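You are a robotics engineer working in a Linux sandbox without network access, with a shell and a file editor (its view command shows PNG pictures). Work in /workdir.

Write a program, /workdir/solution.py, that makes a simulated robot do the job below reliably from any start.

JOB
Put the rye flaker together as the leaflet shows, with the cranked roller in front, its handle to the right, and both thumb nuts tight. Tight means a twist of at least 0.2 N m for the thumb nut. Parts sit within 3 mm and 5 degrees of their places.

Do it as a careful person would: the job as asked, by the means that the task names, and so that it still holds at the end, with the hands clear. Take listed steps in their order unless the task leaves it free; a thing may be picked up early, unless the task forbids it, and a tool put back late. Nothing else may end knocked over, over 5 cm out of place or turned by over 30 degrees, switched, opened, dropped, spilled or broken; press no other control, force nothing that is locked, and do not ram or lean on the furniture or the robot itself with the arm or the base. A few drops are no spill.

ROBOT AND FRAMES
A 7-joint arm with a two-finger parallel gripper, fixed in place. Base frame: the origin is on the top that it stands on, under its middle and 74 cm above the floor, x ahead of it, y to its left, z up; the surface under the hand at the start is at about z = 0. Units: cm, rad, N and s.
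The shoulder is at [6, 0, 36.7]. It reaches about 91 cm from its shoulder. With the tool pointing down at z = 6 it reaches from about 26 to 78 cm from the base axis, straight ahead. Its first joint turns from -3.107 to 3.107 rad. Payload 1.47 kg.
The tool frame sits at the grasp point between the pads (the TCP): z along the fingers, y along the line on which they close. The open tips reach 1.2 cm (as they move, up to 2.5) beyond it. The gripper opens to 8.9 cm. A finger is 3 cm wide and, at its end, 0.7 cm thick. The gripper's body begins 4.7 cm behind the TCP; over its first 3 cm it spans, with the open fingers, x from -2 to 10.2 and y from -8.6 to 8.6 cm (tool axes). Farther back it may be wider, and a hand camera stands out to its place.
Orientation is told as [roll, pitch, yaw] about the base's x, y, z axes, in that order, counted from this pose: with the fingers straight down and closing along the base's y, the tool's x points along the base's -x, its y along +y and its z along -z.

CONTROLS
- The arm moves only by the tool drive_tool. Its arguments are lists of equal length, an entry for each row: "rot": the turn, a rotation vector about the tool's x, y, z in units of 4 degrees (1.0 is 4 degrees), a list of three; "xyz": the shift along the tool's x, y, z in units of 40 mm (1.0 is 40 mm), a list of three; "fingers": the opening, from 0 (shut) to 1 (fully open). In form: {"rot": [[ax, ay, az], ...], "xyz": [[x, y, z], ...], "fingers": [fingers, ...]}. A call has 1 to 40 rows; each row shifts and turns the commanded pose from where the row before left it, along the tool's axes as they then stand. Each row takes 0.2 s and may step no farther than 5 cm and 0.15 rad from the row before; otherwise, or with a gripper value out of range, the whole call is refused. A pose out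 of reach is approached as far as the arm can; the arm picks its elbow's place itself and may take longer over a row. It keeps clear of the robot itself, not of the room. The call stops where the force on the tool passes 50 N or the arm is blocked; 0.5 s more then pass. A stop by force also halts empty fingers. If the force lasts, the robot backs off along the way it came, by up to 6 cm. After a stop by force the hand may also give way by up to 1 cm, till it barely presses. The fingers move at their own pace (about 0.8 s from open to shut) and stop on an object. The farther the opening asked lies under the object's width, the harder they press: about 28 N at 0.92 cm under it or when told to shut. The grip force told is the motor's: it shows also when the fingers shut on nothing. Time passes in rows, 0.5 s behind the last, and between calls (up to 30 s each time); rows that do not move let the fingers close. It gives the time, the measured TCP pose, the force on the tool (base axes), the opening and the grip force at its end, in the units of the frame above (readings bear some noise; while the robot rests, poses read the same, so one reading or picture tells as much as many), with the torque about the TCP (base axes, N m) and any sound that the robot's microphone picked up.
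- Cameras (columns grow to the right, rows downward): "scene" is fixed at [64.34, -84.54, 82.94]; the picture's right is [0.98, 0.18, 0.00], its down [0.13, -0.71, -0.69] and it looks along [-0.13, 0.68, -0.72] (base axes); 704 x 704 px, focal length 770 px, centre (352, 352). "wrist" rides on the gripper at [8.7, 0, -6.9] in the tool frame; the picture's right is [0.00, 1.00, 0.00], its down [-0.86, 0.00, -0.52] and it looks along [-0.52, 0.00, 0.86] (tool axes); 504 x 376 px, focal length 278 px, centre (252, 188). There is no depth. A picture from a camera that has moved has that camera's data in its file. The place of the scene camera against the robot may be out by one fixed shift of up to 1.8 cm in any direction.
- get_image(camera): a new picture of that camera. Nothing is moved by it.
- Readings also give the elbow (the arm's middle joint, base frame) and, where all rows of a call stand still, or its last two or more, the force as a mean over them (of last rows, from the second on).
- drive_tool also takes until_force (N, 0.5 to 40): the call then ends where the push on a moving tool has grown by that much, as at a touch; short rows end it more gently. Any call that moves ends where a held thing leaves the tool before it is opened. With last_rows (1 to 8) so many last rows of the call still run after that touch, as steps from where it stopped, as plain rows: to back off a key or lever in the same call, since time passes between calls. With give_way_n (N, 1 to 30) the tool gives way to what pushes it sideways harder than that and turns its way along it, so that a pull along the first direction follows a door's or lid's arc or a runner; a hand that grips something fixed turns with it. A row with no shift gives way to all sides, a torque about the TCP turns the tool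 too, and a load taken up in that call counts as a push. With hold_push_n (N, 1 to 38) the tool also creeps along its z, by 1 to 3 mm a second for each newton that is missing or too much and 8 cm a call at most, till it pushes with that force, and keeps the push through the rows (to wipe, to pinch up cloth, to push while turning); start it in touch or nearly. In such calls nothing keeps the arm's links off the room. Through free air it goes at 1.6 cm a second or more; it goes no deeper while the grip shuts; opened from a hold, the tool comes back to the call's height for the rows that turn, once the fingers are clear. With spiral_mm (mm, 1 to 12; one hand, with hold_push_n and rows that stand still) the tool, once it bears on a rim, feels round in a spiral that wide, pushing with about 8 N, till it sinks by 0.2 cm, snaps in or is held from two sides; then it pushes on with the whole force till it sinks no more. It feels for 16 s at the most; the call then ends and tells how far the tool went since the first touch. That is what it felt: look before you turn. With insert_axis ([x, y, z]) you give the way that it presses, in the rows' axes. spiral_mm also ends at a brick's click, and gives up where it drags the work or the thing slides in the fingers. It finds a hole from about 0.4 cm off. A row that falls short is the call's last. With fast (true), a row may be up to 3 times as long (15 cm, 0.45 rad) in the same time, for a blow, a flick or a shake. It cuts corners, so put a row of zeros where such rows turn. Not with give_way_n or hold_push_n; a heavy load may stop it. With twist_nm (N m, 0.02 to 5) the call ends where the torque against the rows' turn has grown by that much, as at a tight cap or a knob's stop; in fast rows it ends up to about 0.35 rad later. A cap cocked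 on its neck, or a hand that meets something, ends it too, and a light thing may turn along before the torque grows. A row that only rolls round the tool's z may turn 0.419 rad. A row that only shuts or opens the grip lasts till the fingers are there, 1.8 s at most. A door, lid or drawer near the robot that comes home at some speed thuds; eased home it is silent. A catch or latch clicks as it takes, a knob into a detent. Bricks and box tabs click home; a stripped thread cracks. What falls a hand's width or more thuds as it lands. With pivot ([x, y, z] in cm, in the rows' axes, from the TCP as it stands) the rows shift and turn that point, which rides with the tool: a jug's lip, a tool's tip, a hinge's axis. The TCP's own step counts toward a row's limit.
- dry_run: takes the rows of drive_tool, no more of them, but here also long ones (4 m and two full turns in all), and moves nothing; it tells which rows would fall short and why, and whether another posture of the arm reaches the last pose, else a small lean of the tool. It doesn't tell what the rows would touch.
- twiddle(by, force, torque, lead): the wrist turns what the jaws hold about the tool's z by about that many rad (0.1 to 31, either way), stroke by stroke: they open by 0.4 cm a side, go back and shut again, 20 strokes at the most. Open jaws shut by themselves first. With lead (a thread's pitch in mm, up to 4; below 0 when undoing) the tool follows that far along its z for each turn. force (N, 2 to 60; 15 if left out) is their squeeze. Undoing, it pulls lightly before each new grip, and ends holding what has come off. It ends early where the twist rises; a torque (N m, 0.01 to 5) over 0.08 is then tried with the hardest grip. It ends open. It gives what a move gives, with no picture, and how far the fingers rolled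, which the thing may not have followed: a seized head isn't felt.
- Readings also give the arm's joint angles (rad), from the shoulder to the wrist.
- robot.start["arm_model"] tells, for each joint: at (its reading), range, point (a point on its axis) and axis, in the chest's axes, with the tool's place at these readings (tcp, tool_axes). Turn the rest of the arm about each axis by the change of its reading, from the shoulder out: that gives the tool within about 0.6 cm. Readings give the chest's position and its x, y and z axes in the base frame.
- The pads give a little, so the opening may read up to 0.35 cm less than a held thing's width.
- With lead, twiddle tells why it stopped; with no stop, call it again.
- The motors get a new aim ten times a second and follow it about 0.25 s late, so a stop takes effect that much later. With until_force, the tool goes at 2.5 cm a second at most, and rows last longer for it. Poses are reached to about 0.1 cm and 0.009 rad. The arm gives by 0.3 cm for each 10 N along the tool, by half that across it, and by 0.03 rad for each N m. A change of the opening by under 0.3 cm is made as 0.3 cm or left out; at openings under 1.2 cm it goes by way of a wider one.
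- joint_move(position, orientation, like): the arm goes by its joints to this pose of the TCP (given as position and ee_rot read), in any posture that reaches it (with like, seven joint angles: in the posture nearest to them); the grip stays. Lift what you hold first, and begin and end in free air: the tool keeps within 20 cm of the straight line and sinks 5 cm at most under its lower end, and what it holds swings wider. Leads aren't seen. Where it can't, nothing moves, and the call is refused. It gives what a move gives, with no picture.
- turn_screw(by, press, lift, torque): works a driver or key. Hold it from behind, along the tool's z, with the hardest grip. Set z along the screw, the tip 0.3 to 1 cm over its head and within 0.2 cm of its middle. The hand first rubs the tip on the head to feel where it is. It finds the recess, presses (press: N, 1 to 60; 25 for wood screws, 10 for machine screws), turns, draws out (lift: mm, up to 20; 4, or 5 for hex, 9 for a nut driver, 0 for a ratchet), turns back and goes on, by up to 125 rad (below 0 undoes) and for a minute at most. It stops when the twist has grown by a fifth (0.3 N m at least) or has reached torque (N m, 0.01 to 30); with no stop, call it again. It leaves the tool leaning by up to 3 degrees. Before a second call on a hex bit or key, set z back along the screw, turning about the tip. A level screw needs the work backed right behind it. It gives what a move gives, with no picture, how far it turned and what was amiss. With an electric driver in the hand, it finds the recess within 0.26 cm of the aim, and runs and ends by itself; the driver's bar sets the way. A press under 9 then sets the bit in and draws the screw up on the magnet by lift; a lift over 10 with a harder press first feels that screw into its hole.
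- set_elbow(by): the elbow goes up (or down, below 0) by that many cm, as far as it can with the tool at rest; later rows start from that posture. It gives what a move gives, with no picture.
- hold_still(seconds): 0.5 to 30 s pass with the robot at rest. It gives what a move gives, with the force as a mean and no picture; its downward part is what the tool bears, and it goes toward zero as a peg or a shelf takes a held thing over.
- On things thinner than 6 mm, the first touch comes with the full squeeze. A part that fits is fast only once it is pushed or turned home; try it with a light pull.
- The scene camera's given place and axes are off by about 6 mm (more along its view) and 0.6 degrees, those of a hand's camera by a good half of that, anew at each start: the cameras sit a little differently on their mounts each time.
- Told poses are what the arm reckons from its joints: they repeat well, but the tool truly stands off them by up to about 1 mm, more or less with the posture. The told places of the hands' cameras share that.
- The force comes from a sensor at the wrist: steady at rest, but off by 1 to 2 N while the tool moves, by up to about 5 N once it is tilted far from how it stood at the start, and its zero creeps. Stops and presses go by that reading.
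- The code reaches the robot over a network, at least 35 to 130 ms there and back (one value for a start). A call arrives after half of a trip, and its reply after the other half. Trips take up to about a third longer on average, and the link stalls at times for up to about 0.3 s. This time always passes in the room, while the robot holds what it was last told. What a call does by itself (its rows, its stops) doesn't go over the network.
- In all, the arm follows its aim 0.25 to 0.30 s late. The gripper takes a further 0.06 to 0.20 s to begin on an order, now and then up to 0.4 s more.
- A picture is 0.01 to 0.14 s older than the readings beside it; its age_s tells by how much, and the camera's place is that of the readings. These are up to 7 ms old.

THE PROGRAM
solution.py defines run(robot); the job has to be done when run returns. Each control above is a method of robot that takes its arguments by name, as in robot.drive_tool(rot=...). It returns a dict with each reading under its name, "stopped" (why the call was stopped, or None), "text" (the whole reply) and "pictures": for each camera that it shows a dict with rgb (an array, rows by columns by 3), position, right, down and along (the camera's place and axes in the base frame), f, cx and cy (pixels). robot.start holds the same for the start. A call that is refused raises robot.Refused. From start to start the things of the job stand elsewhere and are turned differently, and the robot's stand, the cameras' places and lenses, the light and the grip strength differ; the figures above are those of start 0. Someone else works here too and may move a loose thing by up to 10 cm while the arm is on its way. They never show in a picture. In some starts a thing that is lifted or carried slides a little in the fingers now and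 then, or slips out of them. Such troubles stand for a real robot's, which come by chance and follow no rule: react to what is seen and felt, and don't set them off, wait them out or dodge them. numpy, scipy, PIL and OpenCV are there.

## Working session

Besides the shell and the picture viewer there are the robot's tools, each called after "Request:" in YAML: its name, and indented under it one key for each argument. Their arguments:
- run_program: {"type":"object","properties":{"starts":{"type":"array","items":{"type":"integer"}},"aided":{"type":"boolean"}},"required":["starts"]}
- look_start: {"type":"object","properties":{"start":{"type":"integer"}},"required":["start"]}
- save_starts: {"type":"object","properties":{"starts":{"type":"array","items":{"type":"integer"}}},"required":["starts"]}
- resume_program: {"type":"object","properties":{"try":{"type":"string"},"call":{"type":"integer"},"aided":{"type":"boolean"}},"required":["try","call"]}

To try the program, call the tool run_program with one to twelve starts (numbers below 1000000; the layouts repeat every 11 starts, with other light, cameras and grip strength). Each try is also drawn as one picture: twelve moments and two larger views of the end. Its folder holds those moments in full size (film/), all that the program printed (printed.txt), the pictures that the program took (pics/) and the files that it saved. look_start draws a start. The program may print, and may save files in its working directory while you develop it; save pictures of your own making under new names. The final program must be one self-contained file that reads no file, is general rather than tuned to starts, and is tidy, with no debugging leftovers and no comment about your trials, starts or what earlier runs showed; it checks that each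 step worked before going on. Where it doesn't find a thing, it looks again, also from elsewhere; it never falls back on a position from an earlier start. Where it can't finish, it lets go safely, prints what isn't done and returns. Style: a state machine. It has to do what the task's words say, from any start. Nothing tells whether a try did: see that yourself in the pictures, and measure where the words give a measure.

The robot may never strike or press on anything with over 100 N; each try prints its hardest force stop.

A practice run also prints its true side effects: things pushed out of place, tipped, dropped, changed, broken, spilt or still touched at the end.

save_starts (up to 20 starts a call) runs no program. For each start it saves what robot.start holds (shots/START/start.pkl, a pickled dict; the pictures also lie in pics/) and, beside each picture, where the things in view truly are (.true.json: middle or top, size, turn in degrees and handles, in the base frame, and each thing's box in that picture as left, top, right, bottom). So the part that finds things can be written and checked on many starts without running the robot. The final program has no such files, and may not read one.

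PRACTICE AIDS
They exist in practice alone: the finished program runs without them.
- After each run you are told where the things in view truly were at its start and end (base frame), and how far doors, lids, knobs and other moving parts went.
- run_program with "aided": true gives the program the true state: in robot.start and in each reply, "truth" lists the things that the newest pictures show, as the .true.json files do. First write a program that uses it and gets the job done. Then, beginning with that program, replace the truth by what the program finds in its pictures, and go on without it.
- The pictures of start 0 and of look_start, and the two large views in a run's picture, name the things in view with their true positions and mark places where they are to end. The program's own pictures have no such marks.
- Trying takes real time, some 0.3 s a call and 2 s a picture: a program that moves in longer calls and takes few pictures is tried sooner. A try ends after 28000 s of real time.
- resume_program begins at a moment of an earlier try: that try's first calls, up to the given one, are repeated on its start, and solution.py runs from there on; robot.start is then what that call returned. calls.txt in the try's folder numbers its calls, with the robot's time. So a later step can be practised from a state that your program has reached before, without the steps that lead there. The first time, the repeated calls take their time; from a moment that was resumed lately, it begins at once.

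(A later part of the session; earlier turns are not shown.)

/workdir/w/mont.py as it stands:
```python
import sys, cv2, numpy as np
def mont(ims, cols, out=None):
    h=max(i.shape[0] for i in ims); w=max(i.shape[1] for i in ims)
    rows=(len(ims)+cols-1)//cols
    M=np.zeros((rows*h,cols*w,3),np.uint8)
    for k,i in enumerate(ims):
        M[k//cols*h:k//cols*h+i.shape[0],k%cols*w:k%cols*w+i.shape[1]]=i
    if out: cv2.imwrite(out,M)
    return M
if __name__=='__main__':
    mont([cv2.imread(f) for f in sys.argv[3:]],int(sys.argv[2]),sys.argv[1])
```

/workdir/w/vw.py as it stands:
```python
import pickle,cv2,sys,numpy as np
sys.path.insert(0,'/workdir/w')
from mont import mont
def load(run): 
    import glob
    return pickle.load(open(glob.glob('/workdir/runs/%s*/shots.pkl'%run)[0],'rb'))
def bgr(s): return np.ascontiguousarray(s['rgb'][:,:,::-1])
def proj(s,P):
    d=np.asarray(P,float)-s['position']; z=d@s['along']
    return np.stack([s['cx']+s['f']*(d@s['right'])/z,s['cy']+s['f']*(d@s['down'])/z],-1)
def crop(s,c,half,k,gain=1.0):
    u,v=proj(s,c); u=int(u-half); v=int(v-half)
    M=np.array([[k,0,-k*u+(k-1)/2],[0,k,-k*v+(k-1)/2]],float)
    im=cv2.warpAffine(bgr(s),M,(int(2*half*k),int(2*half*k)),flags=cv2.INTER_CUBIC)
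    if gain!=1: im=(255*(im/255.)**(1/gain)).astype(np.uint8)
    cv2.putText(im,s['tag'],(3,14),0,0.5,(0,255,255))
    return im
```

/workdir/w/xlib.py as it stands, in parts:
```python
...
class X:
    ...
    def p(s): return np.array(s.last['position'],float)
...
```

Request:
run_program:
  starts: [7,4]
  aided: true

```text
start 7: the program ran to its end; ended at 246 s after 170 calls; force stops 0; side effects: none; picture: runs/005_start7/film.png
truly, at the start (base frame, cm): flaker frame middle [54.6, -29.5, 6.9], turned 178.0 degrees; enamel catcher middle [76.0, -28.8, 1.7], turned 100.0 degrees; bronze bearing middle [38.6, -35.7, 1.5], turned -168.0 degrees; black keeper middle [46.7, -44.8, 1.3], turned -65.0 degrees; green panel middle [70.9, -36.3, 3.3], turned 176.0 degrees; bronze bearing middle [67.4, -16.8, 1.5], turned -99.0 degrees; black keeper middle [76.4, -10.6, 1.3], turned -117.0 degrees; green panel middle [70.6, -41.8, 3.3], turned 176.0 degrees; cranked roller middle [23.6, -37.5, 5.4], turned -180.0 degrees; plain roller middle [26.7, -45.2, 7.8], turned -180.0 degrees; top plate middle [25.6, -25.7, 1.1], turned -74.0 degrees; copper hopper middle [5.7, -41.8, 3.6], turned -66.0 degrees; thumb nut middle [45.8, -15.9, 0.8], turned 180.0 degrees; thumb nut middle [44.4, -30.4, 0.8], turned -50.0 degrees; roller rest middle [26.6, -41.3, 4.0], turned -180.0 degrees; leaflet middle [50.3, -59.5, 13.3], turned 179.0 degrees
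truly, at the end (base frame, cm): flaker frame middle [54.6, -29.5, 6.9], turned 178.0 degrees; enamel catcher middle [76.0, -28.8, 1.7], turned 100.0 degrees; bronze bearing middle [38.6, -35.7, 1.5], turned -168.0 degrees; black keeper middle [46.7, -44.8, 1.3], turned -65.0 degrees; green panel middle [70.9, -36.3, 3.3], turned 176.0 degrees; bronze bearing middle [67.4, -16.8, 1.5], turned -99.0 degrees; black keeper middle [76.4, -10.6, 1.3], turned -117.0 degrees; green panel middle [70.6, -41.8, 3.3], turned 176.0 degrees; cranked roller middle [23.6, -37.5, 5.4], turned -180.0 degrees; plain roller middle [26.7, -45.2, 7.8], turned -180.0 degrees; top plate middle [25.6, -25.7, 1.1], turned -74.0 degrees; copper hopper middle [5.7, -41.8, 3.6], turned -66.0 degrees; thumb nut middle [45.8, -15.9, 0.8], turned 180.0 degrees; thumb nut middle [44.4, -30.4, 0.8], turned -50.0 degrees; panel holder middle [70.7, -39.0, 1.1], turned 176.0 degrees
, -0.281, 2.093, 0.494, 0.394, 2.787] stopped in row 14: the force on the tool changed by as much as was asked; the commanded pose now lies on the row's line, as far along as the tool got
STOP stopped in row 13: the force on the tool changed by as much as was asked; the commanded pose now lies on the row's line, as far along as the tool got
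148 touch 223.2 [55.08, 0.04, 2.14] [0.0, 0.0, 0.002] F [0.4, 0.1, 0.7] T [-0.01, 0.08, -0.01] w 5.6 0.1 q [0.332, 0.71, -0.291, 2.093, 0.499, 0.403, 2.784] stopped in row 13: the force on the tool changed by as much as was asked; the commanded pose now lies on the row's line, as far along as the tool got
STOP stopped in row 9: the force on the tool changed by as much as was asked; the commanded pose now lies on the row's line, as far along as the tool got
153 touch 228.7 [55.02, 0.01, 2.4] [0.0, 0.0, 0.002] F [0.5, 0.3, 0.6] T [-0.04, 0.08, -0.01] w 3.48 0.1 q [0.34, 0.703, -0.3, 2.098, 0.504, 0.408, 2.78] stopped in row 9: the force on the tool changed by as much as was asked; the commanded pose now lies on the row's line, as far along as the tool got
STOP stopped in row 9: the force on the tool changed by as much as was asked; the commanded pose now lies on the row's line, as far along as the tool got
158 touch 234.2 [55.07, -0.01, 2.46] [0.0, 0.0, 0.0] F [0.6, 0.1, 0.7] T [0.0, 0.09, -0.02] w 1.6 0.1 q [0.346, 0.703, -0.307, 2.096, 0.511, 0.414, 2.777] stopped in row 9: the force on the tool changed by as much as was asked; the commanded pose now lies on the row's line, as far along as the tool got
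STOP stopped in row 10: the force on the tool changed by as much as was asked; the commanded pose now lies on the row's line, as far along as the tool got
163 touch 239.8 [55.01, -0.0, 2.43] [0.002, -0.002, 0.002] F [0.3, 0.1, 0.8] T [-0.02, 0.03, -0.01] w 0.4 0.2 q [0.351, 0.705, -0.309, 2.098, 0.518, 0.412, 2.77] stopped in row 10: the force on the tool changed by as much as was asked; the commanded pose now lies on the row's line, as far along as the tool got
STOP stopped in row 10: the force on the tool changed by as much as was asked; the commanded pose now lies on the row's line, as far along as the tool got
168 touch 245.1 [55.09, -0.01, 2.38] [0.002, -0.002, 0.002] F [0.1, 0.3, 1.4] T [-0.06, 0.09, 0.0] w 0.0 17.3 q [0.354, 0.709, -0.314, 2.094, 0.525, 0.414, 2.765] stopped in row 10: the force on the tool changed by as much as was asked; the commanded pose now lies on the row's line, as far along as the tool got

start 4: the program ran to its end; ended at 26 s after 22 calls; force stops 0; side effects: none; picture: runs/005_start4/film.png
truly, at the start (base frame, cm): flaker frame middle [55.2, 2.5, 6.9], turned 49.0 degrees; enamel catcher middle [80.1, 26.3, 1.7], turned -92.0 degrees; bronze bearing middle [47.7, 30.2, 1.5], turned -154.0 degrees; black keeper middle [41.8, 25.4, 1.3], turned -161.0 degrees; green panel middle [68.9, 12.7, 3.3], turned -153.0 degrees; bronze bearing middle [58.4, 24.3, 1.5], turned 76.0 degrees; black keeper middle [73.6, 39.8, 1.3], turned -129.0 degrees; green panel middle [71.4, 7.8, 3.3], turned -153.0 degrees; cranked roller middle [39.2, -15.2, 5.4], turned -135.0 degrees; plain roller middle [46.7, -18.5, 7.8], turned -135.0 degrees; top plate middle [25.4, 10.9, 1.1], turned 124.0 degrees; copper hopper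 middle [20.7, -17.5, 3.6], turned -134.0 degrees; thumb nut middle [43.4, 12.1, 0.8], turned -109.0 degrees; thumb nut middle [40.4, 8.1, 0.8], turned 162.0 degrees; panel holder middle [70.1, 10.2, 1.1], turned -153.0 degrees
truly, at the end (base frame, cm): flaker frame middle [55.2, 2.5, 6.9], turned 49.0 degrees; enamel catcher middle [80.1, 26.3, 1.7], turned -92.0 degrees; bronze bearing middle [47.7, 30.2, 1.5], turned -154.0 degrees; green panel middle [68.9, 12.7, 3.3], turned -153.0 degrees; bronze bearing middle [58.4, 24.3, 1.5], turned 76.0 degrees; black keeper middle [73.6, 39.8, 1.3], turned -129.0 degrees; green panel middle [71.4, 7.8, 3.3], turned -153.0 degrees; cranked roller middle [39.2, -15.2, 5.4], turned -135.0 degrees; plain roller middle [46.7, -18.5, 7.8], turned -135.0 degrees; top plate middle [25.4, 10.9, 1.1], turned 124.0 degrees
[60.936  54.558  24.6642]
3 grip 4.8 [60.93, 54.59, 24.69] [0.004, 0.63, -2.008] F [-0.7, -0.9, 0.2] T [0.08, -0.08, -0.03] w 8.88 0.0 q [0.763, 0.805, -0.009, 1.33, 0.517, 0.461, -0.777] None
5 grip 6.1 [60.93, 54.59, 24.69] [0.004, 0.63, -2.008] F [-0.5, -0.8, 0.3] T [0.07, -0.06, -0.02] w 5.6 0.0 q [0.763, 0.806, -0.009, 1.33, 0.517, 0.461, -0.777] None
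7 grip 7.6 [60.93, 54.6, 24.69] [0.004, 0.63, -2.008] F [-0.5, -0.8, 0.2] T [0.08, -0.06, -0.02] w 1.6 0.0 q [0.763, 0.806, -0.009, 1.33, 0.517, 0.461, -0.777] None
10 grip 11.8 [60.92, 54.55, 24.64] [0.632, -0.002, -0.437] F [-0.6, -0.7, 0.2] T [0.06, -0.07, -0.03] w 8.88 0.1 q [0.723, 0.805, 0.047, 1.339, 0.457, 0.445, -2.32] None
12 grip 13.3 [60.91, 54.56, 24.64] [0.632, -0.002, -0.437] F [-0.5, -0.7, 0.2] T [0.06, -0.05, -0.02] w 5.56 0.1 q [0.723, 0.805, 0.047, 1.339, 0.457, 0.445, -2.32] None
14 grip 15.0 [60.91, 54.56, 24.63] [0.632, -0.002, -0.437] F [-0.6, -0.8, 0.1] T [0.08, -0.07, -0.02] w 1.56 0.0 q [0.723, 0.805, 0.047, 1.339, 0.457, 0.445, -2.32] None
17 grip 22.7 [60.91, 54.56, 24.66] [0.0, -0.635, 1.133] F [-0.6, -0.5, 0.3] T [0.02, -0.07, -0.03] w 8.88 0.0 q [0.78, 0.805, -0.035, 1.333, 0.559, 0.463, 2.339] None
19 grip 24.0 [60.91, 54.56, 24.66] [0.0, -0.635, 1.133] F [-0.7, -0.4, 0.4] T [0.0, -0.07, -0.04] w 5.56 0.0 q [0.78, 0.805, -0.035, 1.333, 0.559, 0.463, 2.339] None
21 grip 25.4 [60.91, 54.56, 24.66] [0.0, -0.635, 1.133] F [-0.7, -0.6, 0.2] T [0.04, -0.09, -0.04] w 1.56 0.1 q [0.78, 0.805, -0.035, 1.333, 0.559, 0.463, 2.339] None
```

```bash
cd /workdir; grep -E 'skip|refus|no ik| touch' runs/005_start7/printed.txt | cut -c1-125; python3 -c "
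import sys; sys.path.insert(0,'w')
from vw import *
S={s['tag']:s for s in load('005_start7')}
print(list(S))
A=[crop(S['plate0_%d'%i],[25.6,-25.7,1],130,1.8) for i in (0,4,6) if 'plate0_%d'%i in S]+[crop(S['hopper0_%d'%i],[5.7,-41.8,4.5],100,2.34,1.4) for i in (4,5,6)]+[crop(S['nut0_%d'%i],[45.8,-15.9,.8],45,5.2,1.3) for i in (2,3)]+[crop(S['keeper1_3'],[76.4,-10.6,1.3],80,2.9,1.8)]
mont(A,3,'w/a.png')
mont([crop(S['cranked0_%d'%i],[25,-40,6],160,2.2,1.3) for i in (1,4,5,6)],2,'w/b.png')
S=load('005_start4')
mont([crop(s,s['tp']-s['tR'][:,2]*7,190,1.23,1.5) for s in S[:6]],3,'w/c.png')
"
```

```text
refused [np.float64(24.42936207825405), np.float64(-21.617500403195265), 25] [-0.75463099 -0.96183735  0.          3.14648675
skip black keeper 0
no ik [np.float64(77.34750784361717), np.float64(-8.740411152068427), 28]
138 touch 210.7 [55.0, 0.1, 1.14] [0.0, 0.0, 0.002] F [0.6, 0.1, 0.2] T [-0.01, 0.09, -0.02] w 8.88 0.1 q [0.309, 0.733, -0.2
143 touch 217.1 [55.03, 0.03, 1.81] [0.0, 0.0, 0.002] F [0.7, 0.0, 0.8] T [0.01, 0.11, -0.01] w 7.0 0.1 q [0.321, 0.717, -0.2
148 touch 223.2 [55.08, 0.04, 2.14] [0.0, 0.0, 0.002] F [0.4, 0.1, 0.7] T [-0.01, 0.08, -0.01] w 5.6 0.1 q [0.332, 0.71, -0.2
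153 touch 228.7 [55.02, 0.01, 2.4] [0.0, 0.0, 0.002] F [0.5, 0.3, 0.6] T [-0.04, 0.08, -0.01] w 3.48 0.1 q [0.34, 0.703, -0.3
158 touch 234.2 [55.07, -0.01, 2.46] [0.0, 0.0, 0.0] F [0.6, 0.1, 0.7] T [0.0, 0.09, -0.02] w 1.6 0.1 q [0.346, 0.703, -0.307
163 touch 239.8 [55.01, -0.0, 2.43] [0.002, -0.002, 0.002] F [0.3, 0.1, 0.8] T [-0.02, 0.03, -0.01] w 0.4 0.2 q [0.351, 0.705
168 touch 245.1 [55.09, -0.01, 2.38] [0.002, -0.002, 0.002] F [0.1, 0.3, 1.4] T [-0.06, 0.09, 0.0] w 0.0 17.3 q [0.354, 0.709
['plate0_0', 'plate0_1', 'plate0_2', 'plate0_3', 'plate0_5', 'plate0_6', 'hopper0_0', 'hopper0_1', 'hopper0_2', 'hopper0_3', 'hopper0_4', 'hopper0_5', 'hopper0_6', 'cranked0_0', 'cranked0_1', 'cranked0_2', 'cranked0_3', 'cranked0_4', 'cranked0_5', 'cranked0_6', 'nut0_0', 'nut0_1', 'nut0_2', 'nut0_3', 'keeper1_2', 'keeper1_3', 'fingers8.9', 'fingers7.0', 'fingers5.6', 'fingers3.5', 'fingers1.6', 'fingers0.4', 'fingers0.0']
```

View /workdir/w/a.png

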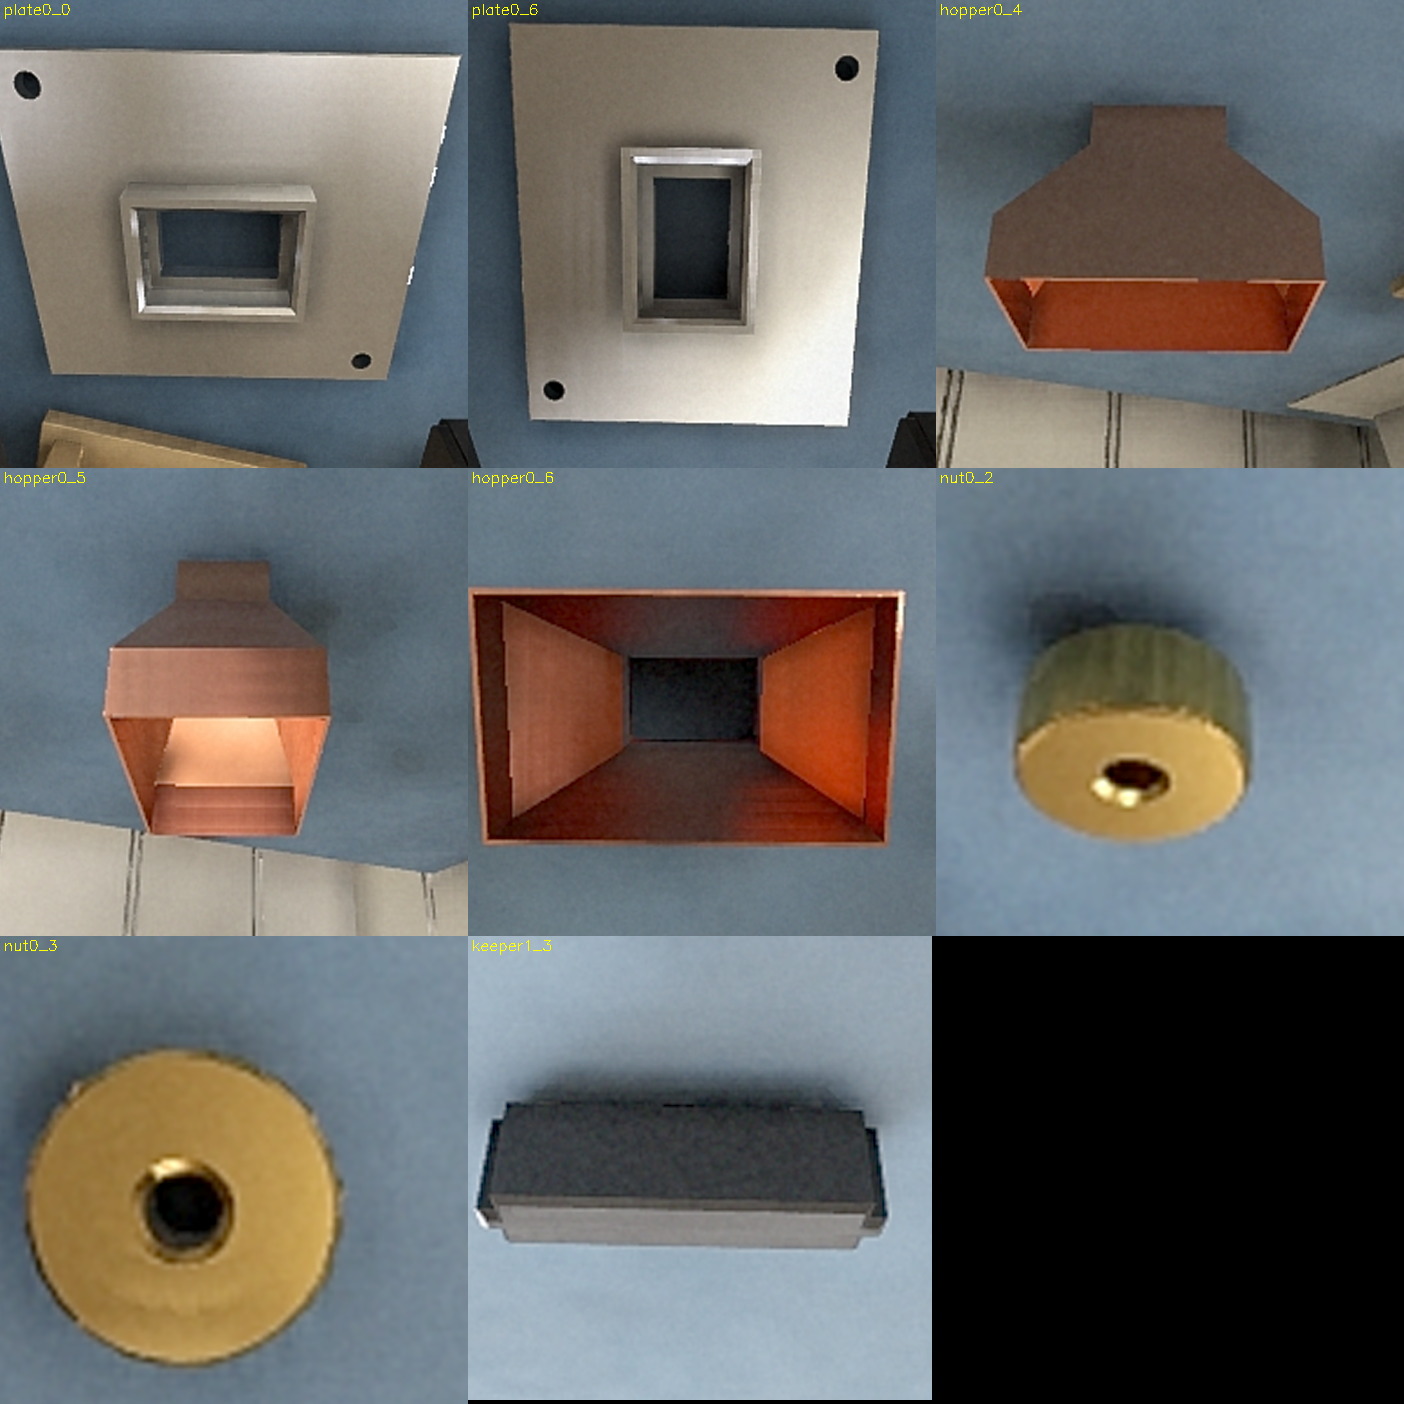

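View /workdir/w/b.png

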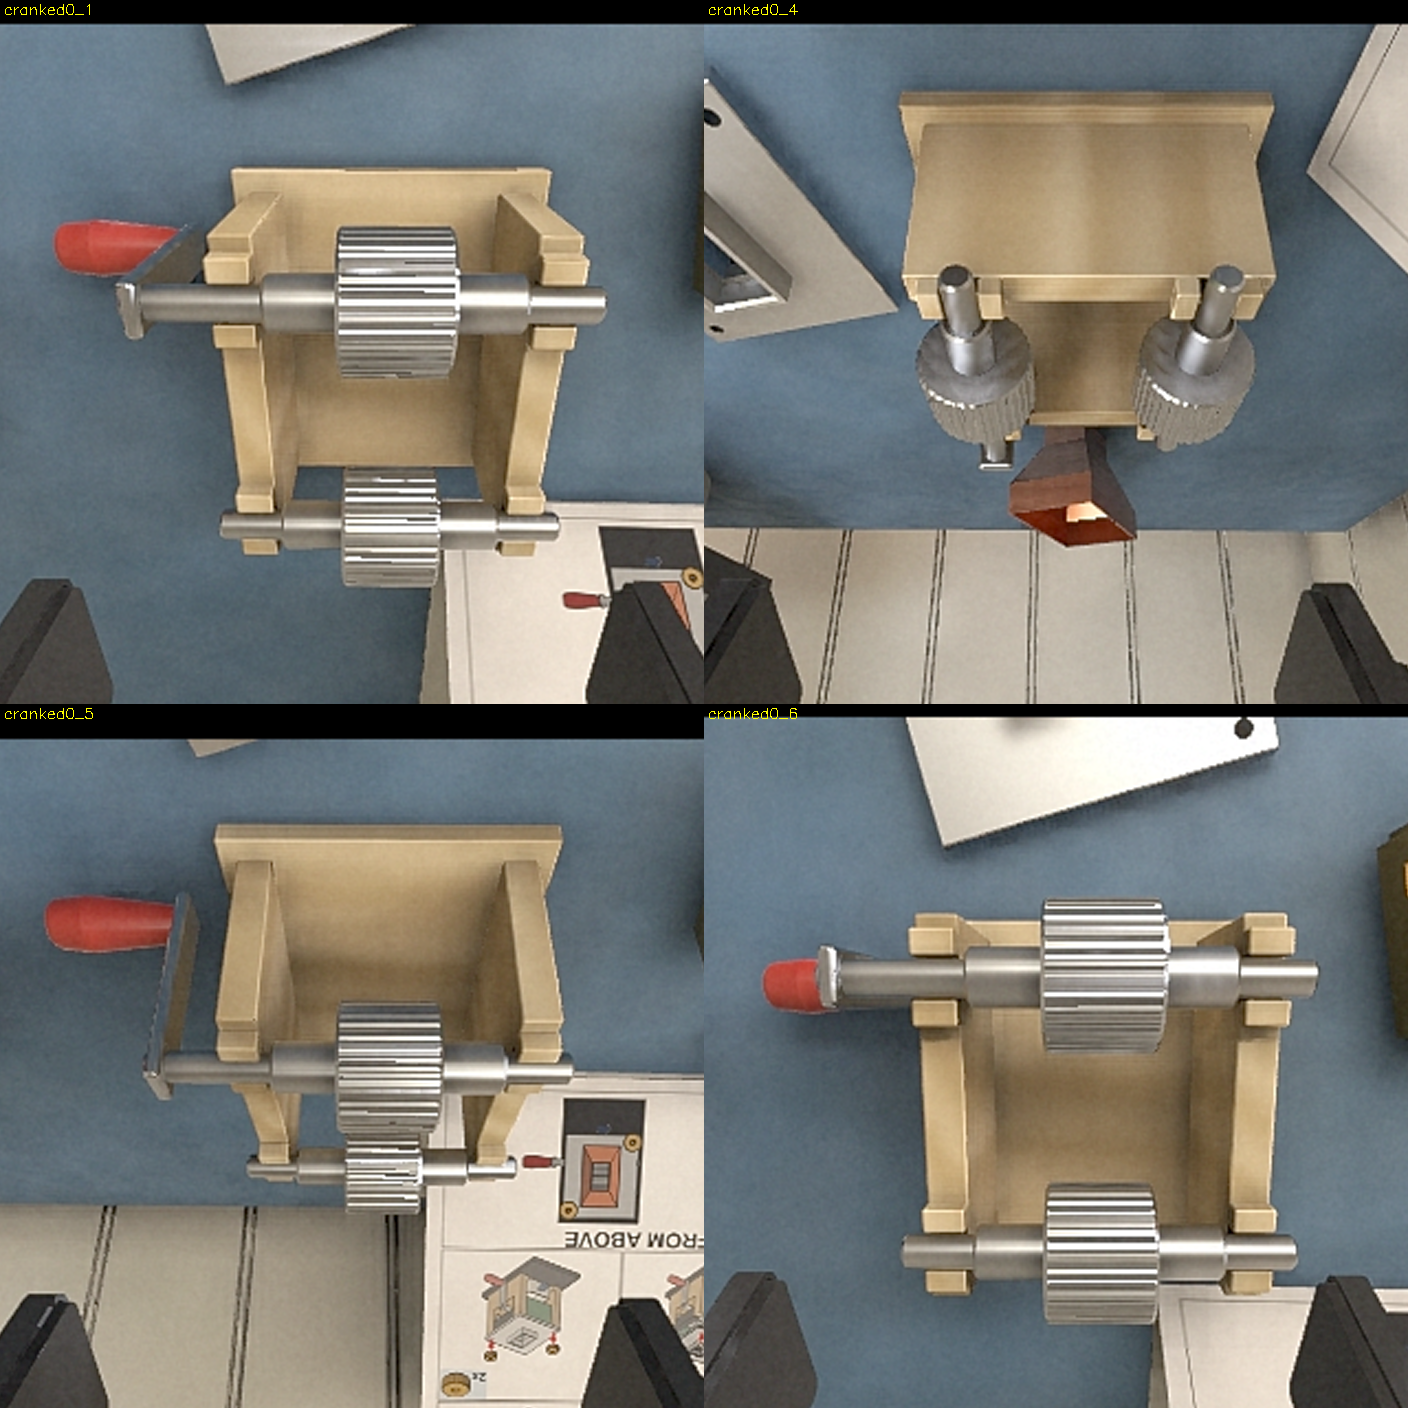

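View /workdir/w/c.png

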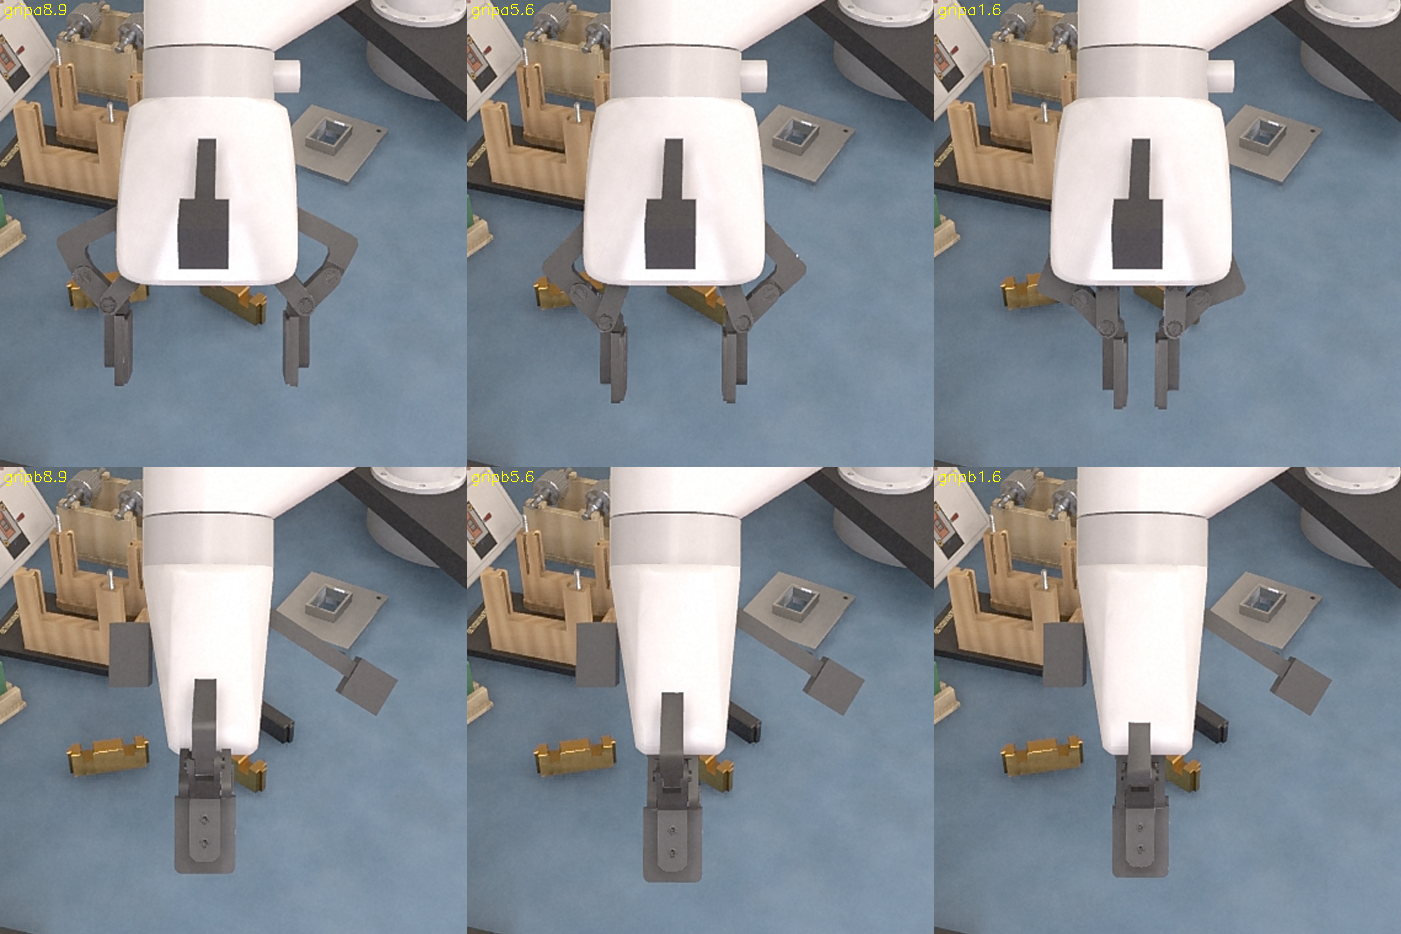

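```bash
cd /workdir; cat >> w/vw.py <<'E'
def rect(s,c,yaw,z,ext,k=40,gain=1.2,grid=True):
    xs=np.arange(ext[0],ext[1],1/k); ys=np.arange(ext[3],ext[2],-1/k)
    X,Y=np.meshgrid(xs,ys); cs,sn=np.cos(yaw),np.sin(yaw)
    P=np.stack([c[0]+cs*X-sn*Y,c[1]+sn*X+cs*Y,np.full_like(X,z)],-1)
    uv=proj(s,P).astype(np.float32)-0.5
    im=cv2.remap(bgr(s),uv[...,0],uv[...,1],cv2.INTER_CUBIC)
    im=(255*(im/255.)**(1/gain)).astype(np.uint8)
    if grid:
        for x in range(int(np.ceil(ext[0])),int(ext[1])+1):
            for y in range(int(np.ceil(ext[2])),int(ext[3])+1):
                cv2.drawMarker(im,(int((x-ext[0])*k),int((ext[3]-y)*k)),(0,0,255) if x%5==0 and y%5==0 else (255,255,0),cv2.MARKER_CROSS,5)
    return im
E
python3 -c "
import sys; sys.path.insert(0,'w')
from vw import *
S=load('004')
F=[s for s in S if s['tag'].startswith('frame')]
A=[]
for z in (0.9,6.5,11.8):
    ims=[rect(F[i],[37.6,-21.7],np.radians(-51),z,(-6.5,6.5,-10,10),36,1.2).astype(float) for i in (12,13,14,15)]
    A.append(np.mean(ims,0).astype(np.uint8))
mont(A,3,'w/a.png')
"
```

```text
(no output)
```

View /workdir/w/a.png

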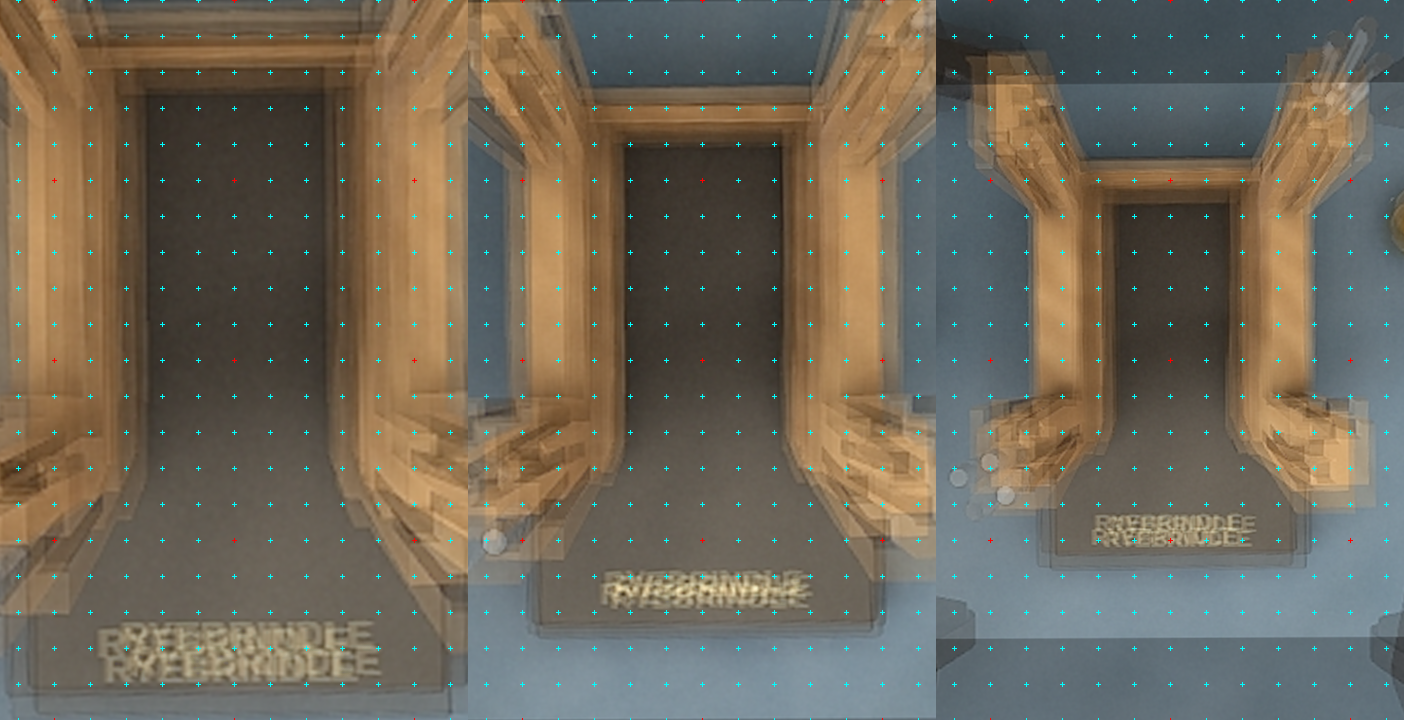

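```bash
cd /workdir; cat > w/ba0.py <<'E'
import sys; sys.path.insert(0,'w')
from vw import *
from scipy.optimize import least_squares
from scipy.spatial.transform import Rotation as Rot
S=load('004'); F=[s for s in S if s['tag'].startswith('frame')]
obs={12:((0,0),160,2.2,9,{'-6,-9.25,zb':(108,201),'6,-9.25,zb':(130,490),'-X,y0,zt':(175,151),'-X,y3,zt':(695,150),'X,y0,zt':(197,575),'X,y1,zt':(287,575),'-X,y1,zt':(275,152),'-X,y2,zt':(594,150),'-X,y1,zs':(299,197),'-X,y2,zs':(526,196),'-Xi,y1,zs':(301,248),'Xi,y1,zs':(303,464),'X,y1,zs':(303,507),'X,y2,zs':(513,507)}),
13:((704,0),160,2.2,9,{'6,-9.25,zb':(894,105),'-6,-9.25,zb':(1202,105),'X,y0,zt':(825,212),'Xi,y0,zt':(893,212),'-X,y0,zt':(1268,212),'-Xi,y0,zt':(1200,212),'-X,y3,zt':(1240,671),'-Xi,y3,zt':(1183,671)}),
14:((0,704),160,2.2,9,{'6,-9.25,zb':(582,898),'-6,-9.25,zb':(564,1186),'X,y0,zt':(510,850),'X,y1,zt':(408,850),'X,y2,zt':(93,850),'-X,y0,zt':(493,1273),'-X,y3,zt':(30,1273)}),
15:((704,704),160,2.2,9,{'-6,-9.25,zb':(919,1262),'6,-9.25,zb':(1189,1262),'X,y0,zt':(1253,1226)}),
11:((702,702),135,2.6,7,{'-6,-9.25,zb':(787,828),'-6,-9.25,0':(790,815),'-6,9.25,zb':(1304,828),'-X,y0,zt':(905,1029),'-X,y3,zt':(1346,1029),'X,y0,zt':(947,1247),'-X,y0,zb':(940,851),'-X,y3,zb':(1276,851),'-X,y1,zs':(1003,918)}),
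2:((702,0),135,2.6,7,{'6,-9.25,zb':(855,12),'-6,-9.25,zb':(1237,12),'X,y0,zt':(815,284),'-X,y0,zt':(1275,284),'X,y0,zb':(897,200),'-X,y0,zb':(1193,200),'-X,y3,zt':(1217,665)})}
N=dict(zb=.9,zt=11.8,zs=6,X=5.4,Xi=3.6,y0=-4,y1=-1,y2=6,y3=8.5)
def res(p):
    d=dict(zip(N,p[9:])); r=[]
    for i,(o,half,k,zc,pts) in obs.items():
        s=F[i]; u0,v0=proj(s,[37.6,-21.7,zc]); u0=int(u0-half); v0=int(v0-half)
        C=np.stack([s['right'],s['down'],s['along']],1); c=s['position']+C@p[:3]; C=C@Rot.from_rotvec(p[3:6]).as_matrix()
        for e,(a,b) in pts.items():
            P=Rot.from_euler('z',p[8]).apply(eval(e,d))+[p[6],p[7],0]; q=C.T@(P-c)
            r+=list(np.array([s['cx'],s['cy']])+s['f']*q[:2]/q[2]-[u0+(a-o[0])/k,v0+(b-o[1])/k])
    return np.array(r)
o=least_squares(res,np.r_[np.zeros(6),37.6,-21.7,np.radians(-51),list(N.values())])
np.set_printoptions(precision=3,suppress=True,linewidth=150)
print(o.x[:3],np.degrees(o.x[3:6]),o.x[6:8],np.degrees(o.x[8]),dict(zip(N,o.x[9:].round(2).tolist())),np.sqrt(np.mean(o.fun**2))); print(o.fun.round(1))
E
python3 w/ba0.py
```

```text
[ 0.168 -0.352 -0.151] [ 0.081  0.162 -0.195] [ 37.517 -21.83 ] -50.39218658401562 {'zb': 1.31, 'zt': 11.73, 'zs': 6.02, 'X': 5.27, 'Xi': 3.68, 'y0': -3.74, 'y1': -1.37, 'y2': 6.04, 'y3': 8.43} 0.65079440235915
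[ 0.4 -0.6  0.3  0.2  0.4  0.1  1.  -0.2  1.   0.2  0.8 -0.   1.3 -0.5  0.5 -0.1 -0.5 -0.3 -0.2 -0.2 -1.  -0.4  0.1  0.   0.5  0.2 -0.9 -0.4  0.5
  0.1  0.4 -0.2  0.1 -0.  -0.5 -0.1 -1.  -0.6 -0.3 -0.5 -0.5 -0.1 -0.7  0.1  0.4  0.7 -0.   1.1  0.2  0.3  0.6  0.2 -0.2 -0.1 -0.5 -0.1  1.9  0.2
  0.2  1.3 -0.4  1.  -0.3 -0.3 -1.1  0.4  1.  -0.9 -0.3 -0.5 -0.8  0.7  0.5  0.2  0.8  0.9  0.4 -0.9 -0.3 -1.4 -1.3  0.1 -0.3  1.  -0.2  0.7 -1.
 -0.1 -1.1 -0.3  0.  -0.1  1.1 -0.3 -1.7  0.7]
```

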